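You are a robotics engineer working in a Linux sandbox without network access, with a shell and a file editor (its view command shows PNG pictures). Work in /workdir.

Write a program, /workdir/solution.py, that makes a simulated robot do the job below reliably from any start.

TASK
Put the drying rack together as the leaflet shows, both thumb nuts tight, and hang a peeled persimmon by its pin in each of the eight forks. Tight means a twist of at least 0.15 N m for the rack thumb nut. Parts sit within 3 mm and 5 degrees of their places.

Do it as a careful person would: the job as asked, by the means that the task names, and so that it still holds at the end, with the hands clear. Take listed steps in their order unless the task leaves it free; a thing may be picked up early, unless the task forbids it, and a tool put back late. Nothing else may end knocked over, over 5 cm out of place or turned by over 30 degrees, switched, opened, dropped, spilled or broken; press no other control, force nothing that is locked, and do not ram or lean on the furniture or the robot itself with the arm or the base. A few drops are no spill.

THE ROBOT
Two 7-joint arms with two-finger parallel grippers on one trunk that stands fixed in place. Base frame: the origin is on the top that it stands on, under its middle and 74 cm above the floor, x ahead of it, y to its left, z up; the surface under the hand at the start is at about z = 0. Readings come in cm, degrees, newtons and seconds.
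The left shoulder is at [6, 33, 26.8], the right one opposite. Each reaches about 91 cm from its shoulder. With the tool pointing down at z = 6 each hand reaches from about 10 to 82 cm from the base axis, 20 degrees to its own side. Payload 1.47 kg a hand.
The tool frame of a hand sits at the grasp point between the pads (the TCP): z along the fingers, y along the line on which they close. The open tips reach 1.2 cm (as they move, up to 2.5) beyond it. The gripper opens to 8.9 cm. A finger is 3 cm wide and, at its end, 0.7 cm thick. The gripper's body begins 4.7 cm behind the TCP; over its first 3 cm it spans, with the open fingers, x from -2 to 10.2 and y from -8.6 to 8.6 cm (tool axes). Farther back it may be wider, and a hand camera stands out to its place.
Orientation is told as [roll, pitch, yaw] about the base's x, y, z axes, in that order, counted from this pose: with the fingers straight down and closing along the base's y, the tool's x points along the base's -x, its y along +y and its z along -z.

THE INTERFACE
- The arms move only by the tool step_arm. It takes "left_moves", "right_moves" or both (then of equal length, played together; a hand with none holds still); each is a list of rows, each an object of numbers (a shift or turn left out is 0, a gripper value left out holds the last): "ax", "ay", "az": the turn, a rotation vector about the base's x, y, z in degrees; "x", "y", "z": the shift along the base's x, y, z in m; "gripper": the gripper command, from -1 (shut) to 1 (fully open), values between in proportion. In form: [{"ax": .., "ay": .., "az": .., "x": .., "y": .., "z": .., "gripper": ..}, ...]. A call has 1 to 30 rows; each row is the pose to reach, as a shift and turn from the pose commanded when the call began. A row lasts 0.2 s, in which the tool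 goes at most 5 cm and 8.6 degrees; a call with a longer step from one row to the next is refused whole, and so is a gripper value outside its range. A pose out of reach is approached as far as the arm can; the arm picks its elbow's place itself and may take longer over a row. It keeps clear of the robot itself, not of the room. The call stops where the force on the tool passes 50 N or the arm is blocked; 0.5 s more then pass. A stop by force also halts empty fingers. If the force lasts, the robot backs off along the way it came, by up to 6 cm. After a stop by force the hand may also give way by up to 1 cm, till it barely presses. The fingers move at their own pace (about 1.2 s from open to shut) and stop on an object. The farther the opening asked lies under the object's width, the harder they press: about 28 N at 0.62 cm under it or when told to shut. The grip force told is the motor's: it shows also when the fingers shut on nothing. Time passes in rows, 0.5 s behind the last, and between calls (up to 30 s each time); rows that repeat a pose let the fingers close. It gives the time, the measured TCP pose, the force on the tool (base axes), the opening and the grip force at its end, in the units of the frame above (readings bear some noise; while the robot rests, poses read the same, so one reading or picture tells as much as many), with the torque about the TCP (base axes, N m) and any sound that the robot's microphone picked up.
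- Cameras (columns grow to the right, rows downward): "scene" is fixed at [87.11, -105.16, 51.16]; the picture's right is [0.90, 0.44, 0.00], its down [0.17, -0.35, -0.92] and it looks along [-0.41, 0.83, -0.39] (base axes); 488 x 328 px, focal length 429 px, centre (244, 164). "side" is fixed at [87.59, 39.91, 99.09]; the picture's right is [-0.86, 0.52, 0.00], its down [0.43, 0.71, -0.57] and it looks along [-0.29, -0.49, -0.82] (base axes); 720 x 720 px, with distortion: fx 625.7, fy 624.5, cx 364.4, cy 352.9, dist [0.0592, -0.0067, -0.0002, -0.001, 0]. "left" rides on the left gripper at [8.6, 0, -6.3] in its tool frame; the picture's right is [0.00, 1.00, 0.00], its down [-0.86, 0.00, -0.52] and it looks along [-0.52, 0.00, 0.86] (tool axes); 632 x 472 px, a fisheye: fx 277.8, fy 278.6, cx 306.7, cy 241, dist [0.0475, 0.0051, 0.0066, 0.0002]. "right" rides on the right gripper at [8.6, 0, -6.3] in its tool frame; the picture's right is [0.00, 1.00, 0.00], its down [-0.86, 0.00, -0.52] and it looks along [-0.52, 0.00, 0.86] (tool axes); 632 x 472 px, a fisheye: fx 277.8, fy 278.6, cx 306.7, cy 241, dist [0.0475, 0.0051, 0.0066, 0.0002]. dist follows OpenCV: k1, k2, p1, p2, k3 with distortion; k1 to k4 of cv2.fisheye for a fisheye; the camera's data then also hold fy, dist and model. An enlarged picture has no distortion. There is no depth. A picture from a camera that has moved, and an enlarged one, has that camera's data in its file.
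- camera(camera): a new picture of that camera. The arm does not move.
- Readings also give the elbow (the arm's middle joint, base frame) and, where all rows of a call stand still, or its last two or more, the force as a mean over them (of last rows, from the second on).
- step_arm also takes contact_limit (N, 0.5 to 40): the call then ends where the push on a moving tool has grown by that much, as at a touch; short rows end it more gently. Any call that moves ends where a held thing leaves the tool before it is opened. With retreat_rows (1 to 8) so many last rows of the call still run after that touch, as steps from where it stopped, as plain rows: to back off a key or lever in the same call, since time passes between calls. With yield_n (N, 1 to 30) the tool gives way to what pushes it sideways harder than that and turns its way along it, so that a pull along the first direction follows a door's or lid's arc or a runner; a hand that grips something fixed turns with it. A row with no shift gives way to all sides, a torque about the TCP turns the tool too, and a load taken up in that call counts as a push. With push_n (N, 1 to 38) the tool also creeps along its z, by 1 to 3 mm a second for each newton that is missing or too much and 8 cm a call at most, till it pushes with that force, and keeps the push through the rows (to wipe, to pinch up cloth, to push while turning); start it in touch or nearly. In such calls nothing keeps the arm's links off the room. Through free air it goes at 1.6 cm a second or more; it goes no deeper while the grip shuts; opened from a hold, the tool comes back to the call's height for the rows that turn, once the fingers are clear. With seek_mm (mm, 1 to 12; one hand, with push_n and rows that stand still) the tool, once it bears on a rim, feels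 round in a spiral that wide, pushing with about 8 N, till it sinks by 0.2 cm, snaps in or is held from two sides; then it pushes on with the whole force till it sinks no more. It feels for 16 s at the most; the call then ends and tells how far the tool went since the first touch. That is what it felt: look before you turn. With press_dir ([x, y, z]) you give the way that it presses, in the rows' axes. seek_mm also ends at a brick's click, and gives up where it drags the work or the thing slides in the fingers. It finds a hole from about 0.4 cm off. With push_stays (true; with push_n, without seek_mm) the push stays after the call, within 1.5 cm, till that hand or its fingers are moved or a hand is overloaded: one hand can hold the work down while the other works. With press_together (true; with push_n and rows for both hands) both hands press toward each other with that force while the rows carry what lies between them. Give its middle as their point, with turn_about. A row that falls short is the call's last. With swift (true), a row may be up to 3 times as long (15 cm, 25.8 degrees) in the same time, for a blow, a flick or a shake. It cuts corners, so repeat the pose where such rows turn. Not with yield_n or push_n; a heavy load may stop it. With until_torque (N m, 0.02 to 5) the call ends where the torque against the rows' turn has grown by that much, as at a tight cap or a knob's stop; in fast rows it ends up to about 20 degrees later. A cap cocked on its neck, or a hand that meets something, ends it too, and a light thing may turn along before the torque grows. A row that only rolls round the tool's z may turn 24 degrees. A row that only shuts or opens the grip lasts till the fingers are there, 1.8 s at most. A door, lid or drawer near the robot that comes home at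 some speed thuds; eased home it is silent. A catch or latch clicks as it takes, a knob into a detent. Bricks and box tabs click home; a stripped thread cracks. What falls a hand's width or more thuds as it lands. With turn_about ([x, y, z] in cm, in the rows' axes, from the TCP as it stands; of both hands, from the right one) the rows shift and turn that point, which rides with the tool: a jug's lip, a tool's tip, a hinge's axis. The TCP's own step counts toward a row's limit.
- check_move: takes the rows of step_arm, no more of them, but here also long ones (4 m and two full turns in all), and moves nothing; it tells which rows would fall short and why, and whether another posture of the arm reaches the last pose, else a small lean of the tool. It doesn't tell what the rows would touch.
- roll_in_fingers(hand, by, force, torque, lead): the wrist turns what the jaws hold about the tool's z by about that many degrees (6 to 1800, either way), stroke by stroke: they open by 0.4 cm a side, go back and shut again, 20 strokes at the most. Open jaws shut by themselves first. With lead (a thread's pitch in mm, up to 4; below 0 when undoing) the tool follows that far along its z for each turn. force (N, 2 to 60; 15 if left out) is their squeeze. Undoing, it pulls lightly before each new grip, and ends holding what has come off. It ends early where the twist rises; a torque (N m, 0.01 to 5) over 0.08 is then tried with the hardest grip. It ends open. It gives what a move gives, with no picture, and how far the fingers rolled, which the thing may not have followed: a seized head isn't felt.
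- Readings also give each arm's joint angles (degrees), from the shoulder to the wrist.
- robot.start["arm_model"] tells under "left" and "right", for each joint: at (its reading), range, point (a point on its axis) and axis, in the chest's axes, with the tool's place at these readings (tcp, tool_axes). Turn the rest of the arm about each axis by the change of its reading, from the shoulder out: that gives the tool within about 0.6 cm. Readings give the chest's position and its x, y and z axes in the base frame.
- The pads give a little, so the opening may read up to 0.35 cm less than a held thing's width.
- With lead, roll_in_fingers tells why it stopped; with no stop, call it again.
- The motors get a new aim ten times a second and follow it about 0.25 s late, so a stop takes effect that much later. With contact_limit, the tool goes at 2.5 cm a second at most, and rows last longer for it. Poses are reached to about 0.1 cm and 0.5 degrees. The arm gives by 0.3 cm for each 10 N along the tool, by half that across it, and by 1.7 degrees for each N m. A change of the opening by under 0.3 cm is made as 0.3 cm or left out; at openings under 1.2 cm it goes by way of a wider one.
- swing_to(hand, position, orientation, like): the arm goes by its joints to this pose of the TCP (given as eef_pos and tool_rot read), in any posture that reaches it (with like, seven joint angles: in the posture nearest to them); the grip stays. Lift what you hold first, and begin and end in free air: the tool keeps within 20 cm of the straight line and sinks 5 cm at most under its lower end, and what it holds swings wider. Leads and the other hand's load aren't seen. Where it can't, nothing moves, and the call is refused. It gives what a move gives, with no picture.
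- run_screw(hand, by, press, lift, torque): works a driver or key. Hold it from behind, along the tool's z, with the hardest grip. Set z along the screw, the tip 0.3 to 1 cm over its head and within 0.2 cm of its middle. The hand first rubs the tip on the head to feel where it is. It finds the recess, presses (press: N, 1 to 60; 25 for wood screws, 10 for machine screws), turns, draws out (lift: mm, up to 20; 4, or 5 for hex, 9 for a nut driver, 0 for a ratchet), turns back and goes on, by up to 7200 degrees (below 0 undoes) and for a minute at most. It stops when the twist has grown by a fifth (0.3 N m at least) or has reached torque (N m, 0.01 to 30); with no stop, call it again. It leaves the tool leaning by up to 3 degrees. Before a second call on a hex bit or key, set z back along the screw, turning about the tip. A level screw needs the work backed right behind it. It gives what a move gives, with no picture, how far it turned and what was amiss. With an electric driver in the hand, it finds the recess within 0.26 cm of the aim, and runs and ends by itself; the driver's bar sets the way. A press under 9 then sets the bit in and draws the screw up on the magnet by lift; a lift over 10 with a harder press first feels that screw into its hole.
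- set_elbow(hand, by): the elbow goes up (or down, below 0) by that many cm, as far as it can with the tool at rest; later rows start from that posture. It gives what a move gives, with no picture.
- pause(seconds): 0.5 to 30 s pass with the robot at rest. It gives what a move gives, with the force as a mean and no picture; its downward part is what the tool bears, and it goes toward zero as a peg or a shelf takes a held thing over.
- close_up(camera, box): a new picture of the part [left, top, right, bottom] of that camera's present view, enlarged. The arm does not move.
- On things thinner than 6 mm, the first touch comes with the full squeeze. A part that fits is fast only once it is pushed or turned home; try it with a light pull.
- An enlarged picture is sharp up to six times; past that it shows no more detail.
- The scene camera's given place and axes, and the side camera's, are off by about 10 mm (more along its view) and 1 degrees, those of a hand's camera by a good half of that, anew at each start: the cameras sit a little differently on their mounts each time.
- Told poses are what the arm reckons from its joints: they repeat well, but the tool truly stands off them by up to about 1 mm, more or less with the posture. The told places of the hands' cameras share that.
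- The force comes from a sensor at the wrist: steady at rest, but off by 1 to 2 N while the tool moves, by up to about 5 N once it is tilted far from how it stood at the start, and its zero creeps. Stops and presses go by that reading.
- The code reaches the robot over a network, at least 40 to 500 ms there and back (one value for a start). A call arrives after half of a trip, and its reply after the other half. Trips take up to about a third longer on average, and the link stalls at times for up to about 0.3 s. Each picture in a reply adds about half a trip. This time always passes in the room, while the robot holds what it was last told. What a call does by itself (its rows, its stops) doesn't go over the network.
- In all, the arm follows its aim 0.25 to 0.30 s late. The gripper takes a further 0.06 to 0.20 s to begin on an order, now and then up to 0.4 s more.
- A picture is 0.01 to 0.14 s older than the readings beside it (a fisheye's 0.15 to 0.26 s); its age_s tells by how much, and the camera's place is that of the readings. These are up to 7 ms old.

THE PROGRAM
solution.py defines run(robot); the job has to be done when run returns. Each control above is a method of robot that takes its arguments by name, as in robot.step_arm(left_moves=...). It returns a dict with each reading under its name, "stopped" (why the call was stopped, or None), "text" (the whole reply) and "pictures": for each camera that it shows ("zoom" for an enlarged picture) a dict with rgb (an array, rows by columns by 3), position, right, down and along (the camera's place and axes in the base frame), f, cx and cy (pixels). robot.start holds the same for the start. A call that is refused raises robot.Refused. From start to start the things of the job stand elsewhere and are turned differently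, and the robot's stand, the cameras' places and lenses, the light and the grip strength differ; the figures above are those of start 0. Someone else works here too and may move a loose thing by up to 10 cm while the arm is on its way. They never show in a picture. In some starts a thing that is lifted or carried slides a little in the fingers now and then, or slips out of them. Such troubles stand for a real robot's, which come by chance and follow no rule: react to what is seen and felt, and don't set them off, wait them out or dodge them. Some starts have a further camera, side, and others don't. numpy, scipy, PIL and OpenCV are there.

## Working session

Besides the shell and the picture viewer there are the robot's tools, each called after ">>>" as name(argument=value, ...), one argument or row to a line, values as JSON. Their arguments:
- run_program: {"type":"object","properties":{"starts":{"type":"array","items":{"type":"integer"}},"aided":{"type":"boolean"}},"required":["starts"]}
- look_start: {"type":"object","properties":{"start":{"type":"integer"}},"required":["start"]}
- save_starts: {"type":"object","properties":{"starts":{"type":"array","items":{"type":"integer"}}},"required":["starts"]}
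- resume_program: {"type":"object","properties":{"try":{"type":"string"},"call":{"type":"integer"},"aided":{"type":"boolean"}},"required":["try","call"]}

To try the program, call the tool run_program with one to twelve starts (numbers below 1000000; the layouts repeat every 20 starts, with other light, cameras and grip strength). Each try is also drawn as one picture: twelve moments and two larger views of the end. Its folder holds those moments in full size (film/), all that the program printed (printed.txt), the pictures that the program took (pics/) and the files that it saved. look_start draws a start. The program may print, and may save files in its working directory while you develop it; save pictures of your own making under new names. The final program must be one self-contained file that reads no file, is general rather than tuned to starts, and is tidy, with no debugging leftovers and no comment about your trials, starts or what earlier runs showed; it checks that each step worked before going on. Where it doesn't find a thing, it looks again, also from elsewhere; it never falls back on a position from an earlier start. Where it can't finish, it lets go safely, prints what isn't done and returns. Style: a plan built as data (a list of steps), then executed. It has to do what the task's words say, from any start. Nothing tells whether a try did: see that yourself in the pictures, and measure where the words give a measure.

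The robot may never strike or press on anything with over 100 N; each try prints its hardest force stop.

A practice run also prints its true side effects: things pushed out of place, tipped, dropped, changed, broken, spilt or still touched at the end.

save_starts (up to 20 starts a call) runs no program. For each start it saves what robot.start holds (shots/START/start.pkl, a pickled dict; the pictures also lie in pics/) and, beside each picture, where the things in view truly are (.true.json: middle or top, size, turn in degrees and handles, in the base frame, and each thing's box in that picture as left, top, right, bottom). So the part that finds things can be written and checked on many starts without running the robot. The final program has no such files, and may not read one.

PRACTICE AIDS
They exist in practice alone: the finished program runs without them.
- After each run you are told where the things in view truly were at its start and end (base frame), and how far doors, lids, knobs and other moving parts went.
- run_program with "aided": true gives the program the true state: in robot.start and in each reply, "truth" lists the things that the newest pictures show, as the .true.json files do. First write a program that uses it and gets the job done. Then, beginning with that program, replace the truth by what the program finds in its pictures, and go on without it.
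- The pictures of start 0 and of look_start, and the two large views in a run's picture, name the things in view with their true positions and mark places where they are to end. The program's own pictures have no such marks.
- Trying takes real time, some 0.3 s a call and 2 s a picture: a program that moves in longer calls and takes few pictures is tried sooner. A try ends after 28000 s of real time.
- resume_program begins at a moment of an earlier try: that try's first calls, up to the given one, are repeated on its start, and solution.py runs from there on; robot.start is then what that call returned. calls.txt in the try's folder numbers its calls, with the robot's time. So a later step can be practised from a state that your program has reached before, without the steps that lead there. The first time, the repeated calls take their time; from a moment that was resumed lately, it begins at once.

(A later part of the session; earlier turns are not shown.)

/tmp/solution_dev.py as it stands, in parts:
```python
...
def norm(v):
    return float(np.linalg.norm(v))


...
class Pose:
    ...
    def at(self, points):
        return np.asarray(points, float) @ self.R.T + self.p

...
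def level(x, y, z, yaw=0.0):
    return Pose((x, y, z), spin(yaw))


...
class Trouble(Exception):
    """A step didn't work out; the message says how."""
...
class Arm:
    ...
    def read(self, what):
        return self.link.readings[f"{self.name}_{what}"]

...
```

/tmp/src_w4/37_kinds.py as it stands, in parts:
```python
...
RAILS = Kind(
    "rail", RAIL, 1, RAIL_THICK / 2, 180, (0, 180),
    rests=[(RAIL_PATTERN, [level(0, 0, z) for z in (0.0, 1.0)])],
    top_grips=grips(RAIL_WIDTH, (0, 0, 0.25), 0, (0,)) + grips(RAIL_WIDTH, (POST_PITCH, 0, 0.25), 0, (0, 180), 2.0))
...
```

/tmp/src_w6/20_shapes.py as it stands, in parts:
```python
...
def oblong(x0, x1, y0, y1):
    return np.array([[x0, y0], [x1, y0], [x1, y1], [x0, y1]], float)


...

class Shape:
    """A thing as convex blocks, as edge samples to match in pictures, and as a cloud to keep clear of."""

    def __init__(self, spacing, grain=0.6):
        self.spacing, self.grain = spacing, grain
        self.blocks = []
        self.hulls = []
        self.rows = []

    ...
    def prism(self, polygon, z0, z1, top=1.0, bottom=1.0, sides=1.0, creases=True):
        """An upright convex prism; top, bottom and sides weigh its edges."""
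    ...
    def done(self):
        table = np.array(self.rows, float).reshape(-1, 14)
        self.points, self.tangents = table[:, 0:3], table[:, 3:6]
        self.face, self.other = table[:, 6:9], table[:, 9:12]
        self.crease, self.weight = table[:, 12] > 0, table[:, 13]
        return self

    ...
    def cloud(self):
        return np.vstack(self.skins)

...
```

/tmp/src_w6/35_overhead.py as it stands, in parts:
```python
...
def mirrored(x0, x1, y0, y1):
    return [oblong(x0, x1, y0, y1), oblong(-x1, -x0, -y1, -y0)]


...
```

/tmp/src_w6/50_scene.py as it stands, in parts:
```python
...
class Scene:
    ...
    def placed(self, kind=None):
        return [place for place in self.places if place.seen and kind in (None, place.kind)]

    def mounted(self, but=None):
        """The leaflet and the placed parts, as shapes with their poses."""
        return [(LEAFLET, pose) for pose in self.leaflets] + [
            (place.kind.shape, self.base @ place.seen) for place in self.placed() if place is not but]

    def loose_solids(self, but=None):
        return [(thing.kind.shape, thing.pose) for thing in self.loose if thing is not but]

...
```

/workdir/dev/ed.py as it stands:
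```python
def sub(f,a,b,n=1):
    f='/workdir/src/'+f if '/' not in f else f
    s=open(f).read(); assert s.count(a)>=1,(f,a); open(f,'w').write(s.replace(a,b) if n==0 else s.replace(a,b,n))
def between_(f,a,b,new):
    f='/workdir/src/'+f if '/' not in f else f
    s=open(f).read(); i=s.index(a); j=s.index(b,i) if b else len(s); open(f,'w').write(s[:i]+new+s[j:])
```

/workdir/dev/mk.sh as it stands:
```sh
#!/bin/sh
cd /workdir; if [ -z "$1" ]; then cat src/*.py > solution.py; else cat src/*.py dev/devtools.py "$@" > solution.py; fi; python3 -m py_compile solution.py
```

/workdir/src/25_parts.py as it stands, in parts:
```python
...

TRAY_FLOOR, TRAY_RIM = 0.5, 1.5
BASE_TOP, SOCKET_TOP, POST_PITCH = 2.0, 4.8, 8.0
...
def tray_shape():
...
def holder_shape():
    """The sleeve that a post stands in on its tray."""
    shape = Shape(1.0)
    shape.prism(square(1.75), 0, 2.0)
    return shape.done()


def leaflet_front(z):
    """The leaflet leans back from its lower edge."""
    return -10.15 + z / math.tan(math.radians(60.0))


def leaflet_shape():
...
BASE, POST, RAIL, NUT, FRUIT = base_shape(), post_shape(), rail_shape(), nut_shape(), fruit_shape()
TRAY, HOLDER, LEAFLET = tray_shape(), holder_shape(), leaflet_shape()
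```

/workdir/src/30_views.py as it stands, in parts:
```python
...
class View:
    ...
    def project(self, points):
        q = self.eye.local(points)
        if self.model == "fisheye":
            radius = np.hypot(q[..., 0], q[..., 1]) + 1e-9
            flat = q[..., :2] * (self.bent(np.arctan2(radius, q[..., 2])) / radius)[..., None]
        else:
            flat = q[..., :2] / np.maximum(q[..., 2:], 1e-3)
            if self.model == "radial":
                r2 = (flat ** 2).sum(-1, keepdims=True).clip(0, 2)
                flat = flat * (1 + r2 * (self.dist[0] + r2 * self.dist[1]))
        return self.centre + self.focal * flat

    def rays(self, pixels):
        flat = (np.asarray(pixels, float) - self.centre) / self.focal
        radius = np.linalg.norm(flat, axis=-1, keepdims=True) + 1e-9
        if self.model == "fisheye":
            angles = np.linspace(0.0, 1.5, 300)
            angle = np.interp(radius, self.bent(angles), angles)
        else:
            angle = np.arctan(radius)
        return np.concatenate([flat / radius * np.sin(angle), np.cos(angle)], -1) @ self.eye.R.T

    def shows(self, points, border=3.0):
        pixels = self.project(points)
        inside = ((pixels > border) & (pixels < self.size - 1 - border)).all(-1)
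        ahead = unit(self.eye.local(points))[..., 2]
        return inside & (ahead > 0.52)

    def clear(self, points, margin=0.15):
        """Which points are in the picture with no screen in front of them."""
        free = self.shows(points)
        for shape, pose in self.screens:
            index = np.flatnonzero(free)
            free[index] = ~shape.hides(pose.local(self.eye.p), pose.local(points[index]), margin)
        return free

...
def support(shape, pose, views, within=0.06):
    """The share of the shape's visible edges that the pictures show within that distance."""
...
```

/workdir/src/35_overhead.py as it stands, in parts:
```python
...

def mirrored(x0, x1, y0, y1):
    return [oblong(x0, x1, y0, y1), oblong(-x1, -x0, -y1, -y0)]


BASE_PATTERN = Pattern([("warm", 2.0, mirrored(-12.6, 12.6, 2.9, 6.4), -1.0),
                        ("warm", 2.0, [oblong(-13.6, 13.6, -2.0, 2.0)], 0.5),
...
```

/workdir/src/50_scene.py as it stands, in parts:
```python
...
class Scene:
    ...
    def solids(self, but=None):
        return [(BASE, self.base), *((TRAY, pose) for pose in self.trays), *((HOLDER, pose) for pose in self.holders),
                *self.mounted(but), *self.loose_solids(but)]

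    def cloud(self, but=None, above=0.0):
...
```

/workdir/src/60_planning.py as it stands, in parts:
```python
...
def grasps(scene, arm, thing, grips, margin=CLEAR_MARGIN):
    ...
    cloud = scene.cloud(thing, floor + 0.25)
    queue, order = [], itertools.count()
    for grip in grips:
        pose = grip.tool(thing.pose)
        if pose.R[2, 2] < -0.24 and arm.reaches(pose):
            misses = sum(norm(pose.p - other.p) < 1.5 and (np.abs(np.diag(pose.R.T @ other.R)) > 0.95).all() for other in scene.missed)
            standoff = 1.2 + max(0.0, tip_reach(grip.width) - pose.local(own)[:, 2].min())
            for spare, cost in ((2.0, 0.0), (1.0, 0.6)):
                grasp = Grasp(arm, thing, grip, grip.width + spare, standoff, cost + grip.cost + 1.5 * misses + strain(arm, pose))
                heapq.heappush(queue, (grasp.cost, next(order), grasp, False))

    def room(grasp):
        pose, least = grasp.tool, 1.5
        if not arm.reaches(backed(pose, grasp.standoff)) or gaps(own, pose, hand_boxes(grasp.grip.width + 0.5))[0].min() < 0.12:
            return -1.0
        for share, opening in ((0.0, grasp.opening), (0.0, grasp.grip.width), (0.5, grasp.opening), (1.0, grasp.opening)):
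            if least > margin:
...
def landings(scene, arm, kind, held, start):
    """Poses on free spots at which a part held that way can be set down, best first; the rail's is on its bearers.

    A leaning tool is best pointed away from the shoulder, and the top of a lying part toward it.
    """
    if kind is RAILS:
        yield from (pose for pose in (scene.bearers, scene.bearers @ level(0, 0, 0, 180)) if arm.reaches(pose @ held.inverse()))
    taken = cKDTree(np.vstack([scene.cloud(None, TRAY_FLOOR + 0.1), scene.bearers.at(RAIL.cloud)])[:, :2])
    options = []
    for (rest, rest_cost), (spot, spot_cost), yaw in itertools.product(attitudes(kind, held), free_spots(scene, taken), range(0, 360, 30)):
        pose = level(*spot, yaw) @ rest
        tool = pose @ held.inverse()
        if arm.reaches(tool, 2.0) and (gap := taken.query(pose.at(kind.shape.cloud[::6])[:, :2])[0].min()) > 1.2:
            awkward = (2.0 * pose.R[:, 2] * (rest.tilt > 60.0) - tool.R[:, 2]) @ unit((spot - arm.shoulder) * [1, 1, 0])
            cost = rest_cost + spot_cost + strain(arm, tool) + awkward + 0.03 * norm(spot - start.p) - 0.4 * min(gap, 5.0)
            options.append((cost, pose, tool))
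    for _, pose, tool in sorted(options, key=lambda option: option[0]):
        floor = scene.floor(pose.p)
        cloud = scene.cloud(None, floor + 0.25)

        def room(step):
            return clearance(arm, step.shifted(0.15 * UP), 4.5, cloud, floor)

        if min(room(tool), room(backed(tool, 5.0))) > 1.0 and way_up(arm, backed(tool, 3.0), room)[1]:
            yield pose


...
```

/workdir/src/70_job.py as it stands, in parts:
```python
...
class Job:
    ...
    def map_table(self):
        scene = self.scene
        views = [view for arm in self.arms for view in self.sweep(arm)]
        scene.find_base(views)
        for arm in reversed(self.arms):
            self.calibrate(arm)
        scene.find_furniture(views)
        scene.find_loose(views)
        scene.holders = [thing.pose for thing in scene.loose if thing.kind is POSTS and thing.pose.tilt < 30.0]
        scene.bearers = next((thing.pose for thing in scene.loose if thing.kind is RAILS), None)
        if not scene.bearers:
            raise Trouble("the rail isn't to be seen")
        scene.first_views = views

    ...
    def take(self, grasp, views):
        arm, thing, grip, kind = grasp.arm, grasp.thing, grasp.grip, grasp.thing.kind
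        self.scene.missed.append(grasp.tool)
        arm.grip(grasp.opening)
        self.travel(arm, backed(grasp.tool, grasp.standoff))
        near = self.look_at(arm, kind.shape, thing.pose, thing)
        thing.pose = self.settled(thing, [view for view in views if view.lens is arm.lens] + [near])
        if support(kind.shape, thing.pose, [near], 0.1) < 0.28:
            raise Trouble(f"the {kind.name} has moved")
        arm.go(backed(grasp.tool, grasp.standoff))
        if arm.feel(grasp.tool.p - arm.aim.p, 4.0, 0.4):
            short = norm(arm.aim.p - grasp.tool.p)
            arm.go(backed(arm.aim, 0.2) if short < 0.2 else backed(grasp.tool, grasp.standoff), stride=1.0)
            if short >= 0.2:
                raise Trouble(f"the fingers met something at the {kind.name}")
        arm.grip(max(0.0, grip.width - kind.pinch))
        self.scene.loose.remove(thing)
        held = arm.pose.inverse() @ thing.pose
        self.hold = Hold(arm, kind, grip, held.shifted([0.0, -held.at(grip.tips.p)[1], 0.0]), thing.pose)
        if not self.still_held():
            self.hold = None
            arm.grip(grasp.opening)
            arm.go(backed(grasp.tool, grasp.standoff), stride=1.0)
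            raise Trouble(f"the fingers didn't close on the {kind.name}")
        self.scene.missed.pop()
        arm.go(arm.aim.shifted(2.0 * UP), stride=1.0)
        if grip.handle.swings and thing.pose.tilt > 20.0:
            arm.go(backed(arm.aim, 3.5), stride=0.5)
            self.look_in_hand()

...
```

```bash
cd /workdir; cat > /tmp/e1.py <<'E'
exec(open('/workdir/dev/ed.py').read())
sub('src/25_parts.py','''def leaflet_front(z):''','''def bearers_shape():
    """The two bars in the rail's tray, under a rail that is centred on them."""
    shape = Shape(1.0, 0.4)
    for outline in mirrored(5.6, 6.4, -3.0, 3.0):
        shape.prism(outline, TRAY_FLOOR - TRAY_RIM, 0.0)
    return shape.done()


def leaflet_front(z):''')
sub('src/25_parts.py','TRAY, HOLDER, LEAFLET = tray_shape(), holder_shape(), leaflet_shape()','TRAY, HOLDER, BEARERS, LEAFLET = tray_shape(), holder_shape(), bearers_shape(), leaflet_shape()')
sub('src/25_parts.py','TRAY_FLOOR, TRAY_RIM = 0.5, 1.5','TRAY_FLOOR, TRAY_RIM, BEARERS_ASIDE = 0.5, 1.5, 5.0')
sub('src/35_overhead.py','''def mirrored(x0, x1, y0, y1):
    return [oblong(x0, x1, y0, y1), oblong(-x1, -x0, -y1, -y0)]


''','')
sub('src/20_shapes.py','''class Shape:''','''def mirrored(x0, x1, y0, y1):
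    return [oblong(x0, x1, y0, y1), oblong(-x1, -x0, -y1, -y0)]


class Shape:''')
sub('src/50_scene.py','''        return [(BASE, self.base), *((TRAY, pose) for pose in self.trays), *((HOLDER, pose) for pose in self.holders),
                *self.mounted(but), *self.loose_solids(but)]
''','''        bare = [(BEARERS, self.bearers)] if self.placed(RAILS) else []
        return [(BASE, self.base), *((TRAY, pose) for pose in self.trays), *((HOLDER, pose) for pose in self.holders),
                *bare, *self.mounted(but), *self.loose_solids(but)]
''')
sub('src/60_planning.py','''    taken = cKDTree(np.vstack([scene.cloud(None, TRAY_FLOOR + 0.1), scene.bearers.at(RAIL.cloud)])[:, :2])''','''    taken = cKDTree(scene.cloud(None, TRAY_FLOOR + 0.1)[:, :2])''')
sub('src/60_planning.py','1.5 * misses + strain','1.5 * misses ** 2 + strain')
sub('src/70_job.py','''        scene.bearers = next((thing.pose for thing in scene.loose if thing.kind is RAILS), None)
        if not scene.bearers:
            raise Trouble("the rail isn't to be seen")
''','''        rail = next((thing.pose for thing in scene.loose if thing.kind is RAILS), None)
        if not rail:
            raise Trouble("the rail isn't to be seen")
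        rests = [tray @ level(0.0, side * BEARERS_ASIDE, TRAY_RIM) for tray in scene.trays for side in (-1, 1)]
        scene.bearers = min([*rests, rail], key=lambda rest: 12.0 if rest is rail else norm(rest.p - rail.p))
''')
sub('src/70_job.py','''        if support(kind.shape, thing.pose, [near], 0.1) < 0.28:''','''        if near.clear(thing.cloud).mean() > 0.3 and support(kind.shape, thing.pose, [near], 0.1) < 0.28:''')
between_('src/30_views.py','    def rays(self, pixels):','    def shows(self','')
sub('src/30_views.py','''            if self.model == "radial":
                r2 = (flat ** 2).sum(-1, keepdims=True).clip(0, 2)
                flat = flat * (1 + r2 * (self.dist[0] + r2 * self.dist[1]))
''','')
E
cat dev/ed.py; python3 /tmp/e1.py; sed -n 32,56p src/30_views.py; grep -n "bearers" src/*.py dev/*.py
```

```text
def sub(f,a,b,n=1):
    f='/workdir/src/'+f if '/' not in f else f
    s=open(f).read(); assert s.count(a)>=1,(f,a); open(f,'w').write(s.replace(a,b) if n==0 else s.replace(a,b,n))
def between_(f,a,b,new):
    f='/workdir/src/'+f if '/' not in f else f
    s=open(f).read(); i=s.index(a); j=s.index(b,i) if b else len(s); open(f,'w').write(s[:i]+new+s[j:])
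        """The same view with more things in the way."""
        view = copy.copy(self)
        view.screens = self.screens + list(screens)
        return view

    def bent(self, angle):
        k, square_ = self.dist, angle * angle
        return angle * (1 + square_ * (k[0] + square_ * (k[1] + square_ * (k[2] + square_ * k[3]))))

    def project(self, points):
        q = self.eye.local(points)
        if self.model == "fisheye":
            radius = np.hypot(q[..., 0], q[..., 1]) + 1e-9
            flat = q[..., :2] * (self.bent(np.arctan2(radius, q[..., 2])) / radius)[..., None]
        else:
            flat = q[..., :2] / np.maximum(q[..., 2:], 1e-3)
        return self.centre + self.focal * flat

    def shows(self, points, border=3.0):
        pixels = self.project(points)
        inside = ((pixels > border) & (pixels < self.size - 1 - border)).all(-1)
        ahead = unit(self.eye.local(points))[..., 2]
        return inside & (ahead > 0.52)

    def clear(self, points, margin=0.15):
src/25_parts.py:77:def bearers_shape():
src/25_parts.py:101:TRAY, HOLDER, BEARERS, LEAFLET = tray_shape(), holder_shape(), bearers_shape(), leaflet_shape()
src/50_scene.py:45:        self.bearers = None
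src/50_scene.py:66:        bare = [(BEARERS, self.bearers)] if self.placed(RAILS) else []
src/60_planning.py:224:    """Poses on free spots at which a part held that way can be set down, best first; the rail's is on its bearers.
src/60_planning.py:229:        yield from (pose for pose in (scene.bearers, scene.bearers @ level(0, 0, 0, 180)) if arm.reaches(pose @ held.inverse()))
src/70_job.py:93:        scene.bearers = min([*rests, rail], key=lambda rest: 12.0 if rest is rail else norm(rest.p - rail.p))
dev/off.py:8:    sc.holders=[t.pose for t in sc.loose if t.kind is POSTS]; sc.bearers=sc.loose[0].pose; sc.first_views=V
```

```bash
cd /workdir; dev/mk.sh dev/trace.py; cat dev/sum.sh dev/sum2.sh
```

```text
#!/bin/bash
for d in $(ls -d /workdir/runs/$1_start* | sort -t t -k3 -n); do echo "== $(basename $d) $(grep -c CONFIRMED $d/log.txt) conf; $(tail -1 $d/log.txt)"; grep -E "PRINT|heard|Error" $d/log.txt | sed -E 's/PRINT //; s/stopped in row [0-9]+ \((left|right) hand\): //; s/; the commanded pose.*//; s/a persimmon at //; s/ +\[step_arm\]//' | awk '{n=$1; $1=""; if($0==p){c++}else{if(p!="")print f,p,(c>1?"x"c:""); p=$0;c=1;f=n}} END{print f,p,(c>1?"x"c:"")}' | grep -v "The rack is built" | cut -c1-130 | head -${2:-12}; done
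#!/bin/bash
# run [starts] : recovery trace
for d in $(ls -d /workdir/runs/$1_start${2:-*} | sort -t t -k3 -n); do echo "== $(basename $d) $(grep -c CONFIRMED $d/log.txt) conf; $(tail -1 $d/log.txt)"; grep -E "PRINT|Error|DROP|SLIP|INSPECTED|ODD|ASIDE" $d/log.txt | grep -v injected | sed -E 's/PRINT //; s/stopped in row [0-9]+ \((left|right) hand\): //; s/; the commanded pose.*//; s/a persimmon at //; s/persimmon/pers/g; s/thumb //g; s/ +/ /g; s/ tips.*//' | cut -c1-${W:-125} | head -${3:-60}; done
```

>>> run_program(
  starts=[26,27,28,29,31,32,34,35,37,39,40,43],
  aided=true,
)

```text
start 26: the program ran to its end; ended at 1042 s after 551 calls; force stops 0; side effects: none; picture: runs/029_start26/film.png
truly, at the start (base frame, cm): drying rack base middle [55.7, -8.6, 2.4], turned 89.0 degrees; rack post middle [40.9, -42.6, 7.1], turned 90.0 degrees; rack post middle [40.9, -33.6, 7.1], turned 90.0 degrees; fork rail middle [51.9, 25.7, 2.3], turned 179.0 degrees; peeled persimmon middle [61.9, -46.5, 3.8], turned 90.0 degrees; peeled persimmon middle [61.9, -38.3, 3.8], turned 127.0 degrees; peeled persimmon middle [62.0, -30.1, 3.8], turned 164.0 degrees; peeled persimmon middle [52.9, -46.4, 3.8], turned -159.0 degrees; peeled persimmon middle [52.9, -38.2, 3.8], turned -122.0 degrees; peeled persimmon middle [53.0, -30.0, 3.8], turned -85.0 degrees; peeled persimmon middle [62.2, 13.5, 3.8], turned -49.0 degrees; peeled persimmon middle [53.7, 13.7, 3.8], turned -12.0 degrees; rack thumb nut middle [46.2, 13.8, 1.5], turned 89.0 degrees; rack thumb nut middle [42.7, 10.1, 1.5], turned -153.0 degrees; persimmon tray middle [51.9, -38.2, 1.3], turned 90.0 degrees; fork rail tray middle [51.8, 20.7, 0.8], turned 89.0 degrees
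truly, at the end (base frame, cm): drying rack base middle [55.7, -8.6, 2.4], turned 89.0 degrees; rack post middle [55.5, -16.6, 8.6], turned 87.0 degrees; rack post middle [55.9, -0.6, 8.6], turned 86.0 degrees; fork rail middle [55.6, -8.7, 13.3], turned 89.0 degrees; peeled persimmon middle [60.0, -20.8, 10.0], turned 92.0 degrees; peeled persimmon middle [60.2, -12.8, 10.0], turned 148.0 degrees; peeled persimmon middle [60.3, -4.8, 10.0], turned 138.0 degrees; peeled persimmon middle [50.9, -20.6, 10.0], turned -136.0 degrees; peeled persimmon middle [51.0, -12.6, 10.0], turned -117.0 degrees; peeled persimmon middle [51.2, -4.6, 10.0], turned -53.0 degrees; peeled persimmon middle [60.4, 3.1, 10.0], turned -42.0 degrees; peeled persimmon middle [51.3, 3.3, 10.0], turned -1.0 degrees; rack thumb nut middle [55.9, -0.6, 15.0], turned 77.0 degrees; rack thumb nut middle [55.5, -16.6, 15.0], turned 127.0 degrees; patchwork cloth middle [32.0, 48.3, 2.4], its own corners [[31.7, 49.5, 0.6], [35.0, 59.9, 0.6], [29.1, 44.7, 3.1], [35.2, 43.0, 1.4]], 15% lying open; flat bamboo basket middle [34.5, 49.5, 1.8], turned 90.0 degrees

start 27: the program ran to its end; ended at 1164 s after 573 calls; force stops 0; side effects: none; picture: runs/029_start27/film.png
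truly, at the start (base frame, cm): drying rack base middle [51.0, -5.5, 2.4], turned -174.0 degrees; rack post middle [42.0, -43.2, 7.1], turned 93.0 degrees; rack post middle [41.5, -34.2, 7.1], turned 93.0 degrees; fork rail middle [54.4, 28.2, 2.3], turned 1.0 degrees; peeled persimmon middle [63.2, -45.8, 3.8], turned 93.0 degrees; peeled persimmon middle [62.7, -37.6, 3.8], turned 130.0 degrees; peeled persimmon middle [62.3, -29.4, 3.8], turned 167.0 degrees; peeled persimmon middle [54.2, -46.3, 3.8], turned -156.0 degrees; peeled persimmon middle [53.7, -38.1, 3.8], turned -119.0 degrees; peeled persimmon middle [53.3, -29.9, 3.8], turned -82.0 degrees; peeled persimmon middle [61.2, 15.0, 3.8], turned 85.0 degrees; peeled persimmon middle [52.8, 10.3, 3.8], turned -19.0 degrees; rack thumb nut middle [47.5, 16.6, 1.5], turned 20.0 degrees; rack thumb nut middle [40.1, 9.2, 1.5], turned -154.0 degrees; fork rail tray middle [51.8, 20.5, 0.8], turned 89.0 degrees; drying rack leaflet middle [23.5, -1.6, 13.3], turned 93.0 degrees
truly, at the end (base frame, cm): drying rack base middle [51.0, -5.5, 2.4], turned -174.0 degrees; rack post middle [58.9, -4.7, 8.6], turned 93.0 degrees; rack post middle [43.0, -6.3, 8.6], turned 93.0 degrees; fork rail middle [51.0, -5.4, 13.3], turned 6.0 degrees; peeled persimmon middle [46.6, -1.4, 10.0], turned 20.0 degrees; peeled persimmon middle [55.5, -9.5, 10.0], turned -129.0 degrees; peeled persimmon middle [63.4, -8.6, 10.0], turned -104.0 degrees; peeled persimmon middle [39.5, -11.2, 10.0], turned -48.0 degrees; peeled persimmon middle [38.5, -2.2, 10.0], turned 162.0 degrees; peeled persimmon middle [47.6, -10.2, 10.0], turned -6.0 degrees; peeled persimmon middle [62.5, 0.4, 10.0], turned 24.0 degrees; peeled persimmon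 middle [54.5, -0.5, 10.0], turned -155.0 degrees; rack thumb nut middle [58.9, -4.7, 15.0], turned -50.0 degrees; rack thumb nut middle [43.0, -6.2, 15.0], turned -139.0 degrees; patchwork cloth middle [32.1, 48.3, 2.4], its own corners [[31.8, 49.5, 0.6], [35.0, 59.9, 0.6], [29.1, 44.6, 3.1], [35.2, 43.0, 1.4]], 15% lying open; flat bamboo basket middle [34.5, 49.5, 1.8], turned 90.0 degrees

start 28: the program ran to its end; ended at 1504 s after 715 calls; force stops 0; side effects: none; picture: runs/029_start28/film.png
truly, at the start (base frame, cm): drying rack base middle [53.7, -7.8, 2.4], turned -9.0 degrees; rack post middle [41.2, -41.6, 7.1], turned 83.0 degrees; rack post middle [42.3, -32.6, 7.1], turned 83.0 degrees; fork rail middle [55.3, 26.9, 2.3], turned 179.0 degrees; peeled persimmon middle [61.6, -47.8, 3.8], turned 83.0 degrees; peeled persimmon middle [62.6, -39.6, 3.8], turned 120.0 degrees; peeled persimmon middle [63.5, -31.5, 3.8], turned 157.0 degrees; peeled persimmon middle [49.7, -46.8, 3.8], turned -66.0 degrees; peeled persimmon middle [53.6, -38.5, 3.8], turned -129.0 degrees; peeled persimmon middle [54.6, -30.4, 3.8], turned -92.0 degrees; peeled persimmon middle [63.0, 15.0, 3.8], turned -48.0 degrees; peeled persimmon middle [54.5, 15.0, 3.8], turned -11.0 degrees; rack thumb nut middle [40.2, 16.1, 1.5], turned 10.0 degrees; rack thumb nut middle [35.9, 6.0, 1.3], turned -16.0 degrees; fork rail tray middle [52.5, 22.0, 0.8], turned 90.0 degrees; drying rack leaflet middle [24.0, -8.0, 13.3], turned 90.0 degrees
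truly, at the end (base frame, cm): drying rack base middle [53.7, -7.8, 2.4], turned -9.0 degrees; rack post middle [61.6, -9.1, 8.6], turned 79.0 degrees; rack post middle [45.9, -6.6, 8.6], turned 79.0 degrees; fork rail middle [53.8, -8.0, 13.3], turned 171.0 degrees; peeled persimmon middle [57.1, -13.2, 10.0], turned 172.0 degrees; peeled persimmon middle [65.0, -14.3, 10.0], turned -154.0 degrees; peeled persimmon middle [66.4, -5.3, 10.0], turned 45.0 degrees; peeled persimmon middle [41.3, -10.7, 10.0], turned 20.0 degrees; peeled persimmon middle [49.2, -11.9, 10.0], turned -26.0 degrees; peeled persimmon middle [42.6, -1.6, 10.0], turned -23.0 degrees; peeled persimmon middle [58.5, -4.1, 10.0], turned -112.0 degrees; peeled persimmon middle [50.6, -2.9, 10.0], turned -74.0 degrees; rack thumb nut middle [61.6, -9.1, 15.0], turned 28.0 degrees; rack thumb nut middle [45.9, -6.6, 15.0], turned -153.0 degrees; patchwork cloth middle [32.0, 48.3, 2.4], its own corners [[31.7, 49.5, 0.6], [35.0, 59.9, 0.6], [29.1, 44.7, 3.1], [35.2, 43.0, 1.4]], 15% lying open; flat bamboo basket middle [34.5, 49.5, 1.8], turned 90.0 degrees

start 29: the program ran to its end; ended at 1249 s after 555 calls; force stops 0; side effects: none; picture: runs/029_start29/film.png
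truly, at the start (base frame, cm): drying rack base middle [57.2, -7.6, 2.4], turned -41.0 degrees; rack post middle [42.8, -42.3, 7.1], turned 89.0 degrees; rack post middle [43.0, -33.3, 7.1], turned 89.0 degrees; fork rail middle [52.5, 27.0, 2.3], turned -180.0 degrees; peeled persimmon middle [63.7, -46.5, 3.8], turned 89.0 degrees; peeled persimmon middle [63.9, -38.3, 3.8], turned 126.0 degrees; peeled persimmon middle [64.1, -30.1, 3.8], turned 163.0 degrees; peeled persimmon middle [48.2, -46.2, 3.8], turned 85.0 degrees; peeled persimmon middle [50.4, -38.4, 3.8], turned -10.0 degrees; peeled persimmon middle [55.1, -29.9, 3.8], turned -86.0 degrees; peeled persimmon middle [63.0, 15.0, 3.8], turned -48.0 degrees; peeled persimmon middle [54.5, 15.0, 3.8], turned -11.0 degrees; rack thumb nut middle [46.5, 13.7, 1.5], turned 20.0 degrees; rack thumb nut middle [38.1, 7.0, 1.0], turned -25.0 degrees; drying rack leaflet middle [23.6, -7.9, 13.3], turned 87.0 degrees; fork rail tray middle [52.5, 22.0, 0.8], turned 90.0 degrees
truly, at the end (base frame, cm): drying rack base middle [57.1, -7.7, 2.4], turned -41.0 degrees; rack post middle [63.1, -12.9, 8.6], turned 137.0 degrees; rack post middle [51.1, -2.4, 8.6], turned 136.0 degrees; fork rail middle [57.1, -7.8, 13.3], turned 139.0 degrees; peeled persimmon middle [63.1, -19.1, 10.0], turned 165.0 degrees; peeled persimmon middle [69.1, -12.3, 10.0], turned 167.0 degrees; peeled persimmon middle [63.1, -7.0, 10.0], turned -161.0 degrees; peeled persimmon middle [45.1, -3.3, 10.0], turned 142.0 degrees; peeled persimmon middle [51.2, -8.5, 10.0], turned 52.0 degrees; peeled persimmon middle [57.2, -13.8, 10.0], turned -25.0 degrees; peeled persimmon middle [57.1, -1.8, 10.0], turned -169.0 degrees; peeled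 persimmon middle [51.0, 3.5, 10.0], turned -124.0 degrees; rack thumb nut middle [63.1, -12.9, 15.0], turned -6.0 degrees; rack thumb nut middle [51.1, -2.4, 15.0], turned -100.0 degrees; patchwork cloth middle [32.0, 48.3, 2.4], its own corners [[31.7, 49.5, 0.6], [35.0, 59.9, 0.6], [29.1, 44.7, 3.1], [35.2, 43.0, 1.4]], 15% lying open; flat bamboo basket middle [34.5, 49.5, 1.8], turned 90.0 degrees

start 31: the program ran to its end; ended at 1187 s after 610 calls; force stops 0; side effects: none; picture: runs/029_start31/film.png
truly, at the start (base frame, cm): drying rack base middle [49.6, -9.1, 2.4], turned 90.0 degrees; rack post middle [43.4, -43.1, 7.1], turned 91.0 degrees; rack post middle [43.3, -34.1, 7.1], turned 91.0 degrees; fork rail middle [52.4, 25.9, 2.3], turned -179.0 degrees; peeled persimmon middle [64.5, -46.4, 3.8], turned 91.0 degrees; peeled persimmon middle [64.4, -38.2, 3.8], turned 128.0 degrees; peeled persimmon middle [64.2, -30.0, 3.8], turned 165.0 degrees; peeled persimmon middle [55.5, -46.6, 3.8], turned -158.0 degrees; peeled persimmon middle [55.4, -38.4, 3.8], turned -121.0 degrees; peeled persimmon middle [55.2, -30.2, 3.8], turned -84.0 degrees; peeled persimmon middle [63.1, 14.1, 3.8], turned -47.0 degrees; peeled persimmon middle [54.6, 14.0, 3.8], turned -10.0 degrees; rack thumb nut middle [46.6, 9.5, 1.5], turned -20.0 degrees; rack thumb nut middle [42.4, 17.0, 1.5], turned 85.0 degrees; fork rail tray middle [52.5, 20.9, 0.8], turned 91.0 degrees; drying rack leaflet middle [24.9, 1.7, 13.3], turned 91.0 degrees
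truly, at the end (base frame, cm): drying rack base middle [49.6, -9.1, 2.4], turned 90.0 degrees; rack post middle [49.5, -17.1, 8.6], turned 87.0 degrees; rack post middle [49.6, -1.1, 8.6], turned 87.0 degrees; fork rail middle [49.6, -9.1, 13.3], turned 89.0 degrees; peeled persimmon middle [54.0, -21.1, 10.0], turned 105.0 degrees; peeled persimmon middle [54.1, -13.1, 10.0], turned 136.0 degrees; peeled persimmon middle [54.2, -5.2, 10.0], turned 166.0 degrees; peeled persimmon middle [44.9, -21.1, 10.0], turned -134.0 degrees; peeled persimmon middle [45.0, -13.2, 10.0], turned -129.0 degrees; peeled persimmon middle [45.1, -5.2, 10.0], turned -34.0 degrees; peeled persimmon middle [54.4, 2.8, 10.0], turned -25.0 degrees; peeled persimmon middle [45.1, 2.9, 10.0], turned 22.0 degrees; rack thumb nut middle [49.6, -1.1, 15.0], turned -98.0 degrees; rack thumb nut middle [49.5, -17.1, 15.0], turned -9.0 degrees; patchwork cloth middle [32.0, 48.3, 2.4], its own corners [[31.7, 49.5, 0.6], [35.0, 59.9, 0.6], [29.1, 44.7, 3.1], [35.2, 43.0, 1.4]], 15% lying open; flat bamboo basket middle [34.5, 49.5, 1.8], turned 90.0 degrees

start 32: the program ran to its end; ended at 1140 s after 622 calls; force stops 0; side effects: none; picture: runs/029_start32/film.png
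truly, at the start (base frame, cm): drying rack base middle [52.0, -10.7, 2.4], turned 156.0 degrees; rack post middle [40.7, -42.9, 7.1], turned 91.0 degrees; rack post middle [40.6, -33.9, 7.1], turned 91.0 degrees; fork rail middle [52.5, 27.0, 2.3], turned -180.0 degrees; peeled persimmon middle [61.7, -46.4, 3.8], turned 91.0 degrees; peeled persimmon middle [63.9, -38.8, 3.8], turned 126.0 degrees; peeled persimmon middle [61.6, -30.0, 3.8], turned 165.0 degrees; peeled persimmon middle [46.4, -46.4, 3.8], turned 84.0 degrees; peeled persimmon middle [52.7, -38.3, 3.8], turned -121.0 degrees; peeled persimmon middle [52.6, -30.1, 3.8], turned -84.0 degrees; peeled persimmon middle [63.0, 15.0, 3.8], turned -48.0 degrees; peeled persimmon middle [54.5, 15.0, 3.8], turned -11.0 degrees; rack thumb nut middle [47.0, 12.2, 1.5], turned 159.0 degrees; rack thumb nut middle [36.4, 7.1, 1.0], turned -6.0 degrees; fork rail tray middle [52.5, 22.0, 0.8], turned 90.0 degrees; drying rack leaflet middle [24.0, -8.0, 13.3], turned 90.0 degrees
truly, at the end (base frame, cm): drying rack base middle [51.8, -10.7, 2.4], turned 155.0 degrees; rack post middle [59.1, -14.0, 8.6], turned 63.0 degrees; rack post middle [44.6, -7.3, 8.6], turned 153.0 degrees; fork rail middle [51.9, -10.8, 13.3], turned 155.0 degrees; peeled persimmon middle [60.9, -19.8, 10.0], turned -179.0 degrees; peeled persimmon middle [64.7, -11.6, 10.0], turned 4.0 degrees; peeled persimmon middle [57.4, -8.2, 10.0], turned -128.0 degrees; peeled persimmon middle [39.1, -9.9, 10.0], turned 161.0 degrees; peeled persimmon middle [46.3, -13.2, 10.0], turned -39.0 degrees; peeled persimmon middle [53.6, -16.5, 10.0], turned -22.0 degrees; peeled persimmon middle [50.0, -5.0, 10.0], turned -141.0 degrees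; peeled persimmon middle [42.8, -1.7, 10.0], turned -95.0 degrees; rack thumb nut middle [59.1, -14.0, 15.0], turned 102.0 degrees; rack thumb nut middle [44.6, -7.3, 15.0], turned 55.0 degrees; patchwork cloth middle [32.0, 48.3, 2.4], its own corners [[31.7, 49.5, 0.6], [35.0, 59.9, 0.6], [29.1, 44.7, 3.1], [35.2, 43.0, 1.4]], 15% lying open; flat bamboo basket middle [34.5, 49.5, 1.8], turned 90.0 degrees

start 34: the program ran to its end; ended at 1182 s after 553 calls; force stops 0; side effects: none; picture: runs/029_start34/film.png
truly, at the start (base frame, cm): drying rack base middle [54.6, -7.2, 2.4], turned 89.0 degrees; rack post middle [43.6, -43.9, 7.1], turned 93.0 degrees; rack post middle [43.1, -34.9, 7.1], turned 93.0 degrees; fork rail middle [52.5, 27.0, 2.3], turned -180.0 degrees; peeled persimmon middle [64.7, -46.4, 3.8], turned 93.0 degrees; peeled persimmon middle [64.3, -38.3, 3.8], turned 130.0 degrees; peeled persimmon middle [63.9, -30.1, 3.8], turned 167.0 degrees; peeled persimmon middle [55.8, -46.9, 3.8], turned -156.0 degrees; peeled persimmon middle [55.3, -38.7, 3.8], turned -119.0 degrees; peeled persimmon middle [54.9, -30.6, 3.8], turned -82.0 degrees; peeled persimmon middle [63.0, 15.0, 3.8], turned -48.0 degrees; peeled persimmon middle [54.5, 15.0, 3.8], turned -11.0 degrees; rack thumb nut middle [47.0, 15.0, 1.5], turned 90.0 degrees; rack thumb nut middle [32.1, 18.9, 1.0], turned -104.0 degrees; fork rail tray middle [52.5, 22.0, 0.8], turned 90.0 degrees; drying rack leaflet middle [23.9, -8.4, 13.3], turned 91.0 degrees
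truly, at the end (base frame, cm): drying rack base middle [54.6, -7.2, 2.4], turned 88.0 degrees; rack post middle [54.4, -15.2, 8.6], turned 87.0 degrees; rack post middle [54.8, 0.8, 8.6], turned 86.0 degrees; fork rail middle [54.6, -7.1, 13.3], turned 89.0 degrees; peeled persimmon middle [59.3, -3.2, 10.0], turned 103.0 degrees; peeled persimmon middle [58.9, -19.2, 10.0], turned 132.0 degrees; peeled persimmon middle [59.0, -11.3, 10.0], turned 161.0 degrees; peeled persimmon middle [49.7, -19.0, 10.0], turned -143.0 degrees; peeled persimmon middle [49.9, -11.0, 10.0], turned -114.0 degrees; peeled persimmon middle [50.2, -3.0, 10.0], turned -88.0 degrees; peeled persimmon middle [59.4, 4.6, 10.0], turned -16.0 degrees; peeled persimmon middle [50.2, 4.9, 10.0], turned 5.0 degrees; rack thumb nut middle [54.8, 0.8, 15.0], turned 74.0 degrees; rack thumb nut middle [54.4, -15.2, 15.0], turned 168.0 degrees; patchwork cloth middle [32.0, 48.3, 2.4], its own corners [[31.7, 49.5, 0.6], [35.0, 59.9, 0.6], [29.1, 44.7, 3.1], [35.2, 43.0, 1.4]], 15% lying open; flat bamboo basket middle [34.5, 49.5, 1.8], turned 90.0 degrees

start 35: the program ran to its end; ended at 1058 s after 572 calls; force stops 0; side effects: none; picture: runs/029_start35/film.png
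truly, at the start (base frame, cm): drying rack base middle [54.0, -8.3, 2.4], turned 91.0 degrees; rack post middle [41.5, -42.5, 7.1], turned 90.0 degrees; rack post middle [41.5, -33.5, 7.1], turned 90.0 degrees; fork rail middle [52.5, 27.1, 2.3], turned -177.0 degrees; peeled persimmon middle [62.5, -46.2, 3.8], turned 90.0 degrees; peeled persimmon middle [65.7, -36.3, 3.8], turned 165.0 degrees; peeled persimmon middle [67.1, -21.7, 3.3], turned 102.0 degrees; peeled persimmon middle [53.5, -46.2, 3.8], turned -159.0 degrees; peeled persimmon middle [53.5, -38.0, 3.8], turned -122.0 degrees; peeled persimmon middle [53.5, -29.8, 3.8], turned -85.0 degrees; peeled persimmon middle [63.7, 15.7, 3.8], turned -45.0 degrees; peeled persimmon middle [55.2, 15.3, 3.8], turned -8.0 degrees; rack thumb nut middle [45.9, 10.8, 1.5], turned 96.0 degrees; rack thumb nut middle [40.5, 10.5, 1.5], turned 116.0 degrees; drying rack leaflet middle [24.0, -8.0, 13.3], turned 90.0 degrees; persimmon tray middle [52.5, -38.0, 1.3], turned 90.0 degrees
truly, at the end (base frame, cm): drying rack base middle [54.0, -8.3, 2.4], turned 91.0 degrees; rack post middle [54.0, -16.3, 8.6], turned 88.0 degrees; rack post middle [53.9, -0.3, 8.6], turned 88.0 degrees; fork rail middle [54.0, -8.4, 13.3], turned 90.0 degrees; peeled persimmon middle [58.6, -12.4, 10.0], turned 109.0 degrees; peeled persimmon middle [58.6, -20.4, 10.0], turned 166.0 degrees; peeled persimmon middle [58.6, -4.3, 10.0], turned -174.0 degrees; peeled persimmon middle [49.4, -20.5, 10.0], turned -133.0 degrees; peeled persimmon middle [49.4, -12.4, 10.0], turned -107.0 degrees; peeled persimmon middle [49.3, -4.5, 10.0], turned -87.0 degrees; peeled persimmon middle [58.5, 3.5, 10.0], turned -15.0 degrees; peeled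 persimmon middle [49.3, 3.5, 10.0], turned 3.0 degrees; rack thumb nut middle [53.9, -0.3, 15.0], turned 35.0 degrees; rack thumb nut middle [54.0, -16.3, 15.0], turned 43.0 degrees; patchwork cloth middle [32.0, 48.3, 2.4], its own corners [[31.7, 49.5, 0.6], [35.0, 59.9, 0.6], [29.1, 44.7, 3.1], [35.2, 43.0, 1.4]], 15% lying open; flat bamboo basket middle [34.5, 49.5, 1.8], turned 90.0 degrees

start 37: the program ran to its end; ended at 1719 s after 820 calls; force stops 0; side effects: none; picture: runs/029_start37/film.png
truly, at the start (base frame, cm): drying rack base middle [52.6, -19.2, 2.4], turned -4.0 degrees; rack post middle [41.9, -51.8, 7.1], turned 88.0 degrees; rack post middle [42.3, -42.8, 7.1], turned 88.0 degrees; fork rail middle [51.8, 17.8, 2.3], turned -179.0 degrees; peeled persimmon middle [62.7, -56.4, 3.8], turned 88.0 degrees; peeled persimmon middle [63.1, -48.2, 3.8], turned 125.0 degrees; peeled persimmon middle [63.4, -40.0, 3.8], turned 162.0 degrees; peeled persimmon middle [47.5, -56.1, 3.8], turned 83.0 degrees; peeled persimmon middle [54.1, -47.8, 3.8], turned -124.0 degrees; peeled persimmon middle [54.4, -39.6, 3.8], turned -87.0 degrees; peeled persimmon middle [62.4, 5.9, 3.8], turned -47.0 degrees; peeled persimmon middle [53.9, 5.8, 3.8], turned -10.0 degrees; rack thumb nut middle [46.3, 7.9, 1.5], turned 162.0 degrees; rack thumb nut middle [40.8, -3.6, 1.3], turned -177.0 degrees; persimmon tray middle [53.1, -47.8, 1.3], turned 88.0 degrees; fork rail tray middle [51.8, 12.8, 0.8], turned 91.0 degrees
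truly, at the end (base frame, cm): drying rack base middle [52.5, -19.1, 2.4], turned -4.0 degrees; rack post middle [60.5, -19.7, 8.6], turned 84.0 degrees; rack post middle [44.6, -18.6, 8.6], turned 84.0 degrees; fork rail middle [52.6, -19.2, 13.3], turned 177.0 degrees; peeled persimmon middle [56.8, -14.8, 10.0], turned 23.0 degrees; peeled persimmon middle [64.7, -15.3, 10.0], turned 31.0 degrees; peeled persimmon middle [64.3, -24.3, 10.0], turned -113.0 degrees; peeled persimmon middle [40.3, -22.9, 10.0], turned -171.0 degrees; peeled persimmon middle [48.2, -23.4, 10.0], turned -13.0 degrees; peeled persimmon middle [56.3, -23.9, 10.0], turned -2.0 degrees; peeled persimmon middle [48.9, -14.5, 10.0], turned -124.0 degrees; peeled persimmon middle [40.9, -13.9, 10.0], turned -151.0 degrees; rack thumb nut middle [60.5, -19.7, 15.0], turned -15.0 degrees; rack thumb nut middle [44.6, -18.6, 15.0], turned 167.0 degrees; patchwork cloth middle [32.0, 38.3, 2.4], its own corners [[31.7, 39.5, 0.6], [35.0, 49.9, 0.6], [29.1, 34.7, 3.1], [35.2, 33.0, 1.4]], 15% lying open; flat bamboo basket middle [34.5, 39.5, 1.8], turned 90.0 degrees

start 39: the program ran to its end; ended at 1135 s after 557 calls; force stops 0; side effects: none; picture: runs/029_start39/film.png
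truly, at the start (base frame, cm): drying rack base middle [55.5, -8.3, 2.4], turned -80.0 degrees; rack post middle [43.2, -43.6, 7.1], turned 92.0 degrees; rack post middle [42.8, -34.6, 7.1], turned 92.0 degrees; fork rail middle [52.9, 27.5, 2.3], turned -178.0 degrees; peeled persimmon middle [64.3, -46.5, 3.8], turned 92.0 degrees; peeled persimmon middle [64.0, -38.3, 3.8], turned 129.0 degrees; peeled persimmon middle [63.7, -30.1, 3.8], turned 166.0 degrees; peeled persimmon middle [55.3, -46.8, 3.8], turned -157.0 degrees; peeled persimmon middle [55.0, -38.6, 3.8], turned -120.0 degrees; peeled persimmon middle [54.7, -30.4, 3.8], turned -83.0 degrees; peeled persimmon middle [63.7, 15.8, 3.8], turned -46.0 degrees; peeled persimmon middle [55.2, 15.6, 3.8], turned -9.0 degrees; rack thumb nut middle [48.2, 11.7, 1.5], turned 120.0 degrees; rack thumb nut middle [34.1, 22.0, 1.0], turned 118.0 degrees; drying rack leaflet middle [24.3, -11.7, 13.3], turned 90.0 degrees; fork rail tray middle [53.0, 22.5, 0.8], turned 92.0 degrees
truly, at the end (base frame, cm): drying rack base middle [55.5, -8.2, 2.4], turned -80.0 degrees; rack post middle [56.9, -16.1, 8.6], turned 97.0 degrees; rack post middle [54.2, -0.4, 8.6], turned 97.0 degrees; fork rail middle [55.6, -8.3, 13.3], turned 100.0 degrees; peeled persimmon middle [62.3, -19.3, 10.0], turned 114.0 degrees; peeled persimmon middle [60.8, -11.5, 10.0], turned 140.0 degrees; peeled persimmon middle [59.4, -3.4, 10.0], turned 171.0 degrees; peeled persimmon middle [53.2, -20.7, 10.0], turned -121.0 degrees; peeled persimmon middle [51.8, -13.0, 10.0], turned -113.0 degrees; peeled persimmon middle [50.4, -5.1, 10.0], turned -70.0 degrees; peeled persimmon middle [58.0, 4.4, 10.0], turned -21.0 degrees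; peeled persimmon middle [49.0, 2.6, 10.0], turned 29.0 degrees; rack thumb nut middle [54.2, -0.4, 15.0], turned 92.0 degrees; rack thumb nut middle [56.9, -16.1, 15.0], turned 91.0 degrees; patchwork cloth middle [32.0, 48.3, 2.4], its own corners [[31.7, 49.5, 0.6], [35.0, 59.9, 0.6], [29.1, 44.7, 3.1], [35.2, 43.0, 1.4]], 15% lying open; flat bamboo basket middle [34.5, 49.5, 1.8], turned 90.0 degrees

start 40: the program ran to its end; ended at 1341 s after 592 calls; force stops 0; side effects: none; picture: runs/029_start40/film.png
truly, at the start (base frame, cm): drying rack base middle [49.8, -7.7, 2.4], turned 82.0 degrees; rack post middle [41.5, -42.5, 7.1], turned 90.0 degrees; rack post middle [41.5, -33.5, 7.1], turned 90.0 degrees; fork rail middle [58.3, 27.8, 2.3], turned -5.0 degrees; peeled persimmon middle [62.5, -46.2, 3.8], turned 90.0 degrees; peeled persimmon middle [62.5, -38.0, 3.8], turned 127.0 degrees; peeled persimmon middle [62.5, -29.8, 3.8], turned 164.0 degrees; peeled persimmon middle [53.5, -46.2, 3.8], turned -159.0 degrees; peeled persimmon middle [53.5, -38.0, 3.8], turned -122.0 degrees; peeled persimmon middle [53.5, -29.8, 3.8], turned -85.0 degrees; peeled persimmon middle [63.8, 16.4, 3.8], turned -89.0 degrees; peeled persimmon middle [54.9, 15.0, 3.8], turned -10.0 degrees; rack thumb nut middle [47.3, 17.4, 1.5], turned 8.0 degrees; rack thumb nut middle [42.1, 11.0, 1.5], turned -29.0 degrees; fork rail tray middle [52.8, 22.0, 0.8], turned 91.0 degrees; drying rack leaflet middle [23.7, 2.9, 13.3], turned 89.0 degrees
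truly, at the end (base frame, cm): drying rack base middle [49.8, -7.7, 2.4], turned 82.0 degrees; rack post middle [48.7, -15.6, 8.6], turned 79.0 degrees; rack post middle [50.9, 0.3, 8.6], turned 79.0 degrees; fork rail middle [49.7, -7.6, 13.3], turned -98.0 degrees; peeled persimmon middle [52.6, -20.2, 10.0], turned 108.0 degrees; peeled persimmon middle [53.7, -12.3, 10.0], turned 114.0 degrees; peeled persimmon middle [54.9, -4.4, 10.0], turned 168.0 degrees; peeled persimmon middle [43.5, -18.8, 10.0], turned -154.0 degrees; peeled persimmon middle [44.6, -10.9, 10.0], turned -128.0 degrees; peeled persimmon middle [46.1, -3.1, 10.0], turned 7.0 degrees; peeled persimmon middle [56.1, 3.5, 10.0], turned -63.0 degrees; peeled persimmon middle [47.1, 5.0, 10.0], turned 14.0 degrees; rack thumb nut middle [50.9, 0.3, 15.0], turned -16.0 degrees; rack thumb nut middle [48.7, -15.6, 15.0], turned -152.0 degrees; patchwork cloth middle [32.0, 48.3, 2.4], its own corners [[31.7, 49.5, 0.6], [35.0, 59.9, 0.6], [29.1, 44.7, 3.1], [35.2, 43.0, 1.4]], 15% lying open; flat bamboo basket middle [34.5, 49.5, 1.8], turned 90.0 degrees

start 43: the program ran to its end; ended at 1070 s after 545 calls; force stops 0; side effects: none; picture: runs/029_start43/film.png
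truly, at the start (base frame, cm): drying rack base middle [51.4, -7.2, 2.4], turned 164.0 degrees; rack post middle [43.2, -37.9, 7.1], turned 86.0 degrees; rack post middle [43.8, -28.9, 7.1], turned 86.0 degrees; fork rail middle [52.5, 27.0, 2.3], turned -180.0 degrees; peeled persimmon middle [63.9, -43.0, 3.8], turned 86.0 degrees; peeled persimmon middle [64.4, -34.8, 3.8], turned 123.0 degrees; peeled persimmon middle [65.0, -26.7, 3.8], turned 160.0 degrees; peeled persimmon middle [54.9, -42.4, 3.8], turned -163.0 degrees; peeled persimmon middle [51.3, -33.9, 3.8], turned 99.0 degrees; peeled persimmon middle [56.0, -26.0, 3.8], turned -89.0 degrees; peeled persimmon middle [63.0, 15.0, 3.8], turned -48.0 degrees; peeled persimmon middle [54.5, 15.0, 3.8], turned -11.0 degrees; rack thumb nut middle [45.2, 13.4, 1.5], turned 178.0 degrees; rack thumb nut middle [34.1, 21.1, 1.0], turned -79.0 degrees; drying rack leaflet middle [23.6, -8.8, 13.3], turned 93.0 degrees; fork rail tray middle [52.5, 22.0, 0.8], turned 90.0 degrees
truly, at the end (base frame, cm): drying rack base middle [51.4, -7.2, 2.4], turned 164.0 degrees; rack post middle [59.1, -9.4, 8.6], turned 72.0 degrees; rack post middle [43.8, -4.9, 8.6], turned 161.0 degrees; fork rail middle [51.5, -7.2, 13.3], turned 164.0 degrees; peeled persimmon middle [61.8, -14.9, 10.0], turned 177.0 degrees; peeled persimmon middle [56.6, -3.9, 10.0], turned -152.0 degrees; peeled persimmon middle [64.3, -6.1, 10.0], turned 54.0 degrees; peeled persimmon middle [38.7, -8.1, 10.0], turned -72.0 degrees; peeled persimmon middle [46.4, -10.5, 10.0], turned 161.0 degrees; peeled persimmon middle [54.1, -12.7, 10.0], turned -32.0 degrees; peeled persimmon middle [48.8, -1.6, 10.0], turned -130.0 degrees; peeled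 persimmon middle [41.3, 0.6, 10.0], turned -92.0 degrees; rack thumb nut middle [59.1, -9.4, 15.0], turned 111.0 degrees; rack thumb nut middle [43.8, -4.9, 15.0], turned -71.0 degrees; patchwork cloth middle [32.0, 48.3, 2.4], its own corners [[31.7, 49.5, 0.6], [35.0, 59.9, 0.6], [29.1, 44.7, 3.1], [35.2, 43.0, 1.4]], 15% lying open; flat bamboo basket middle [34.5, 49.5, 1.8], turned 90.0 degrees
```

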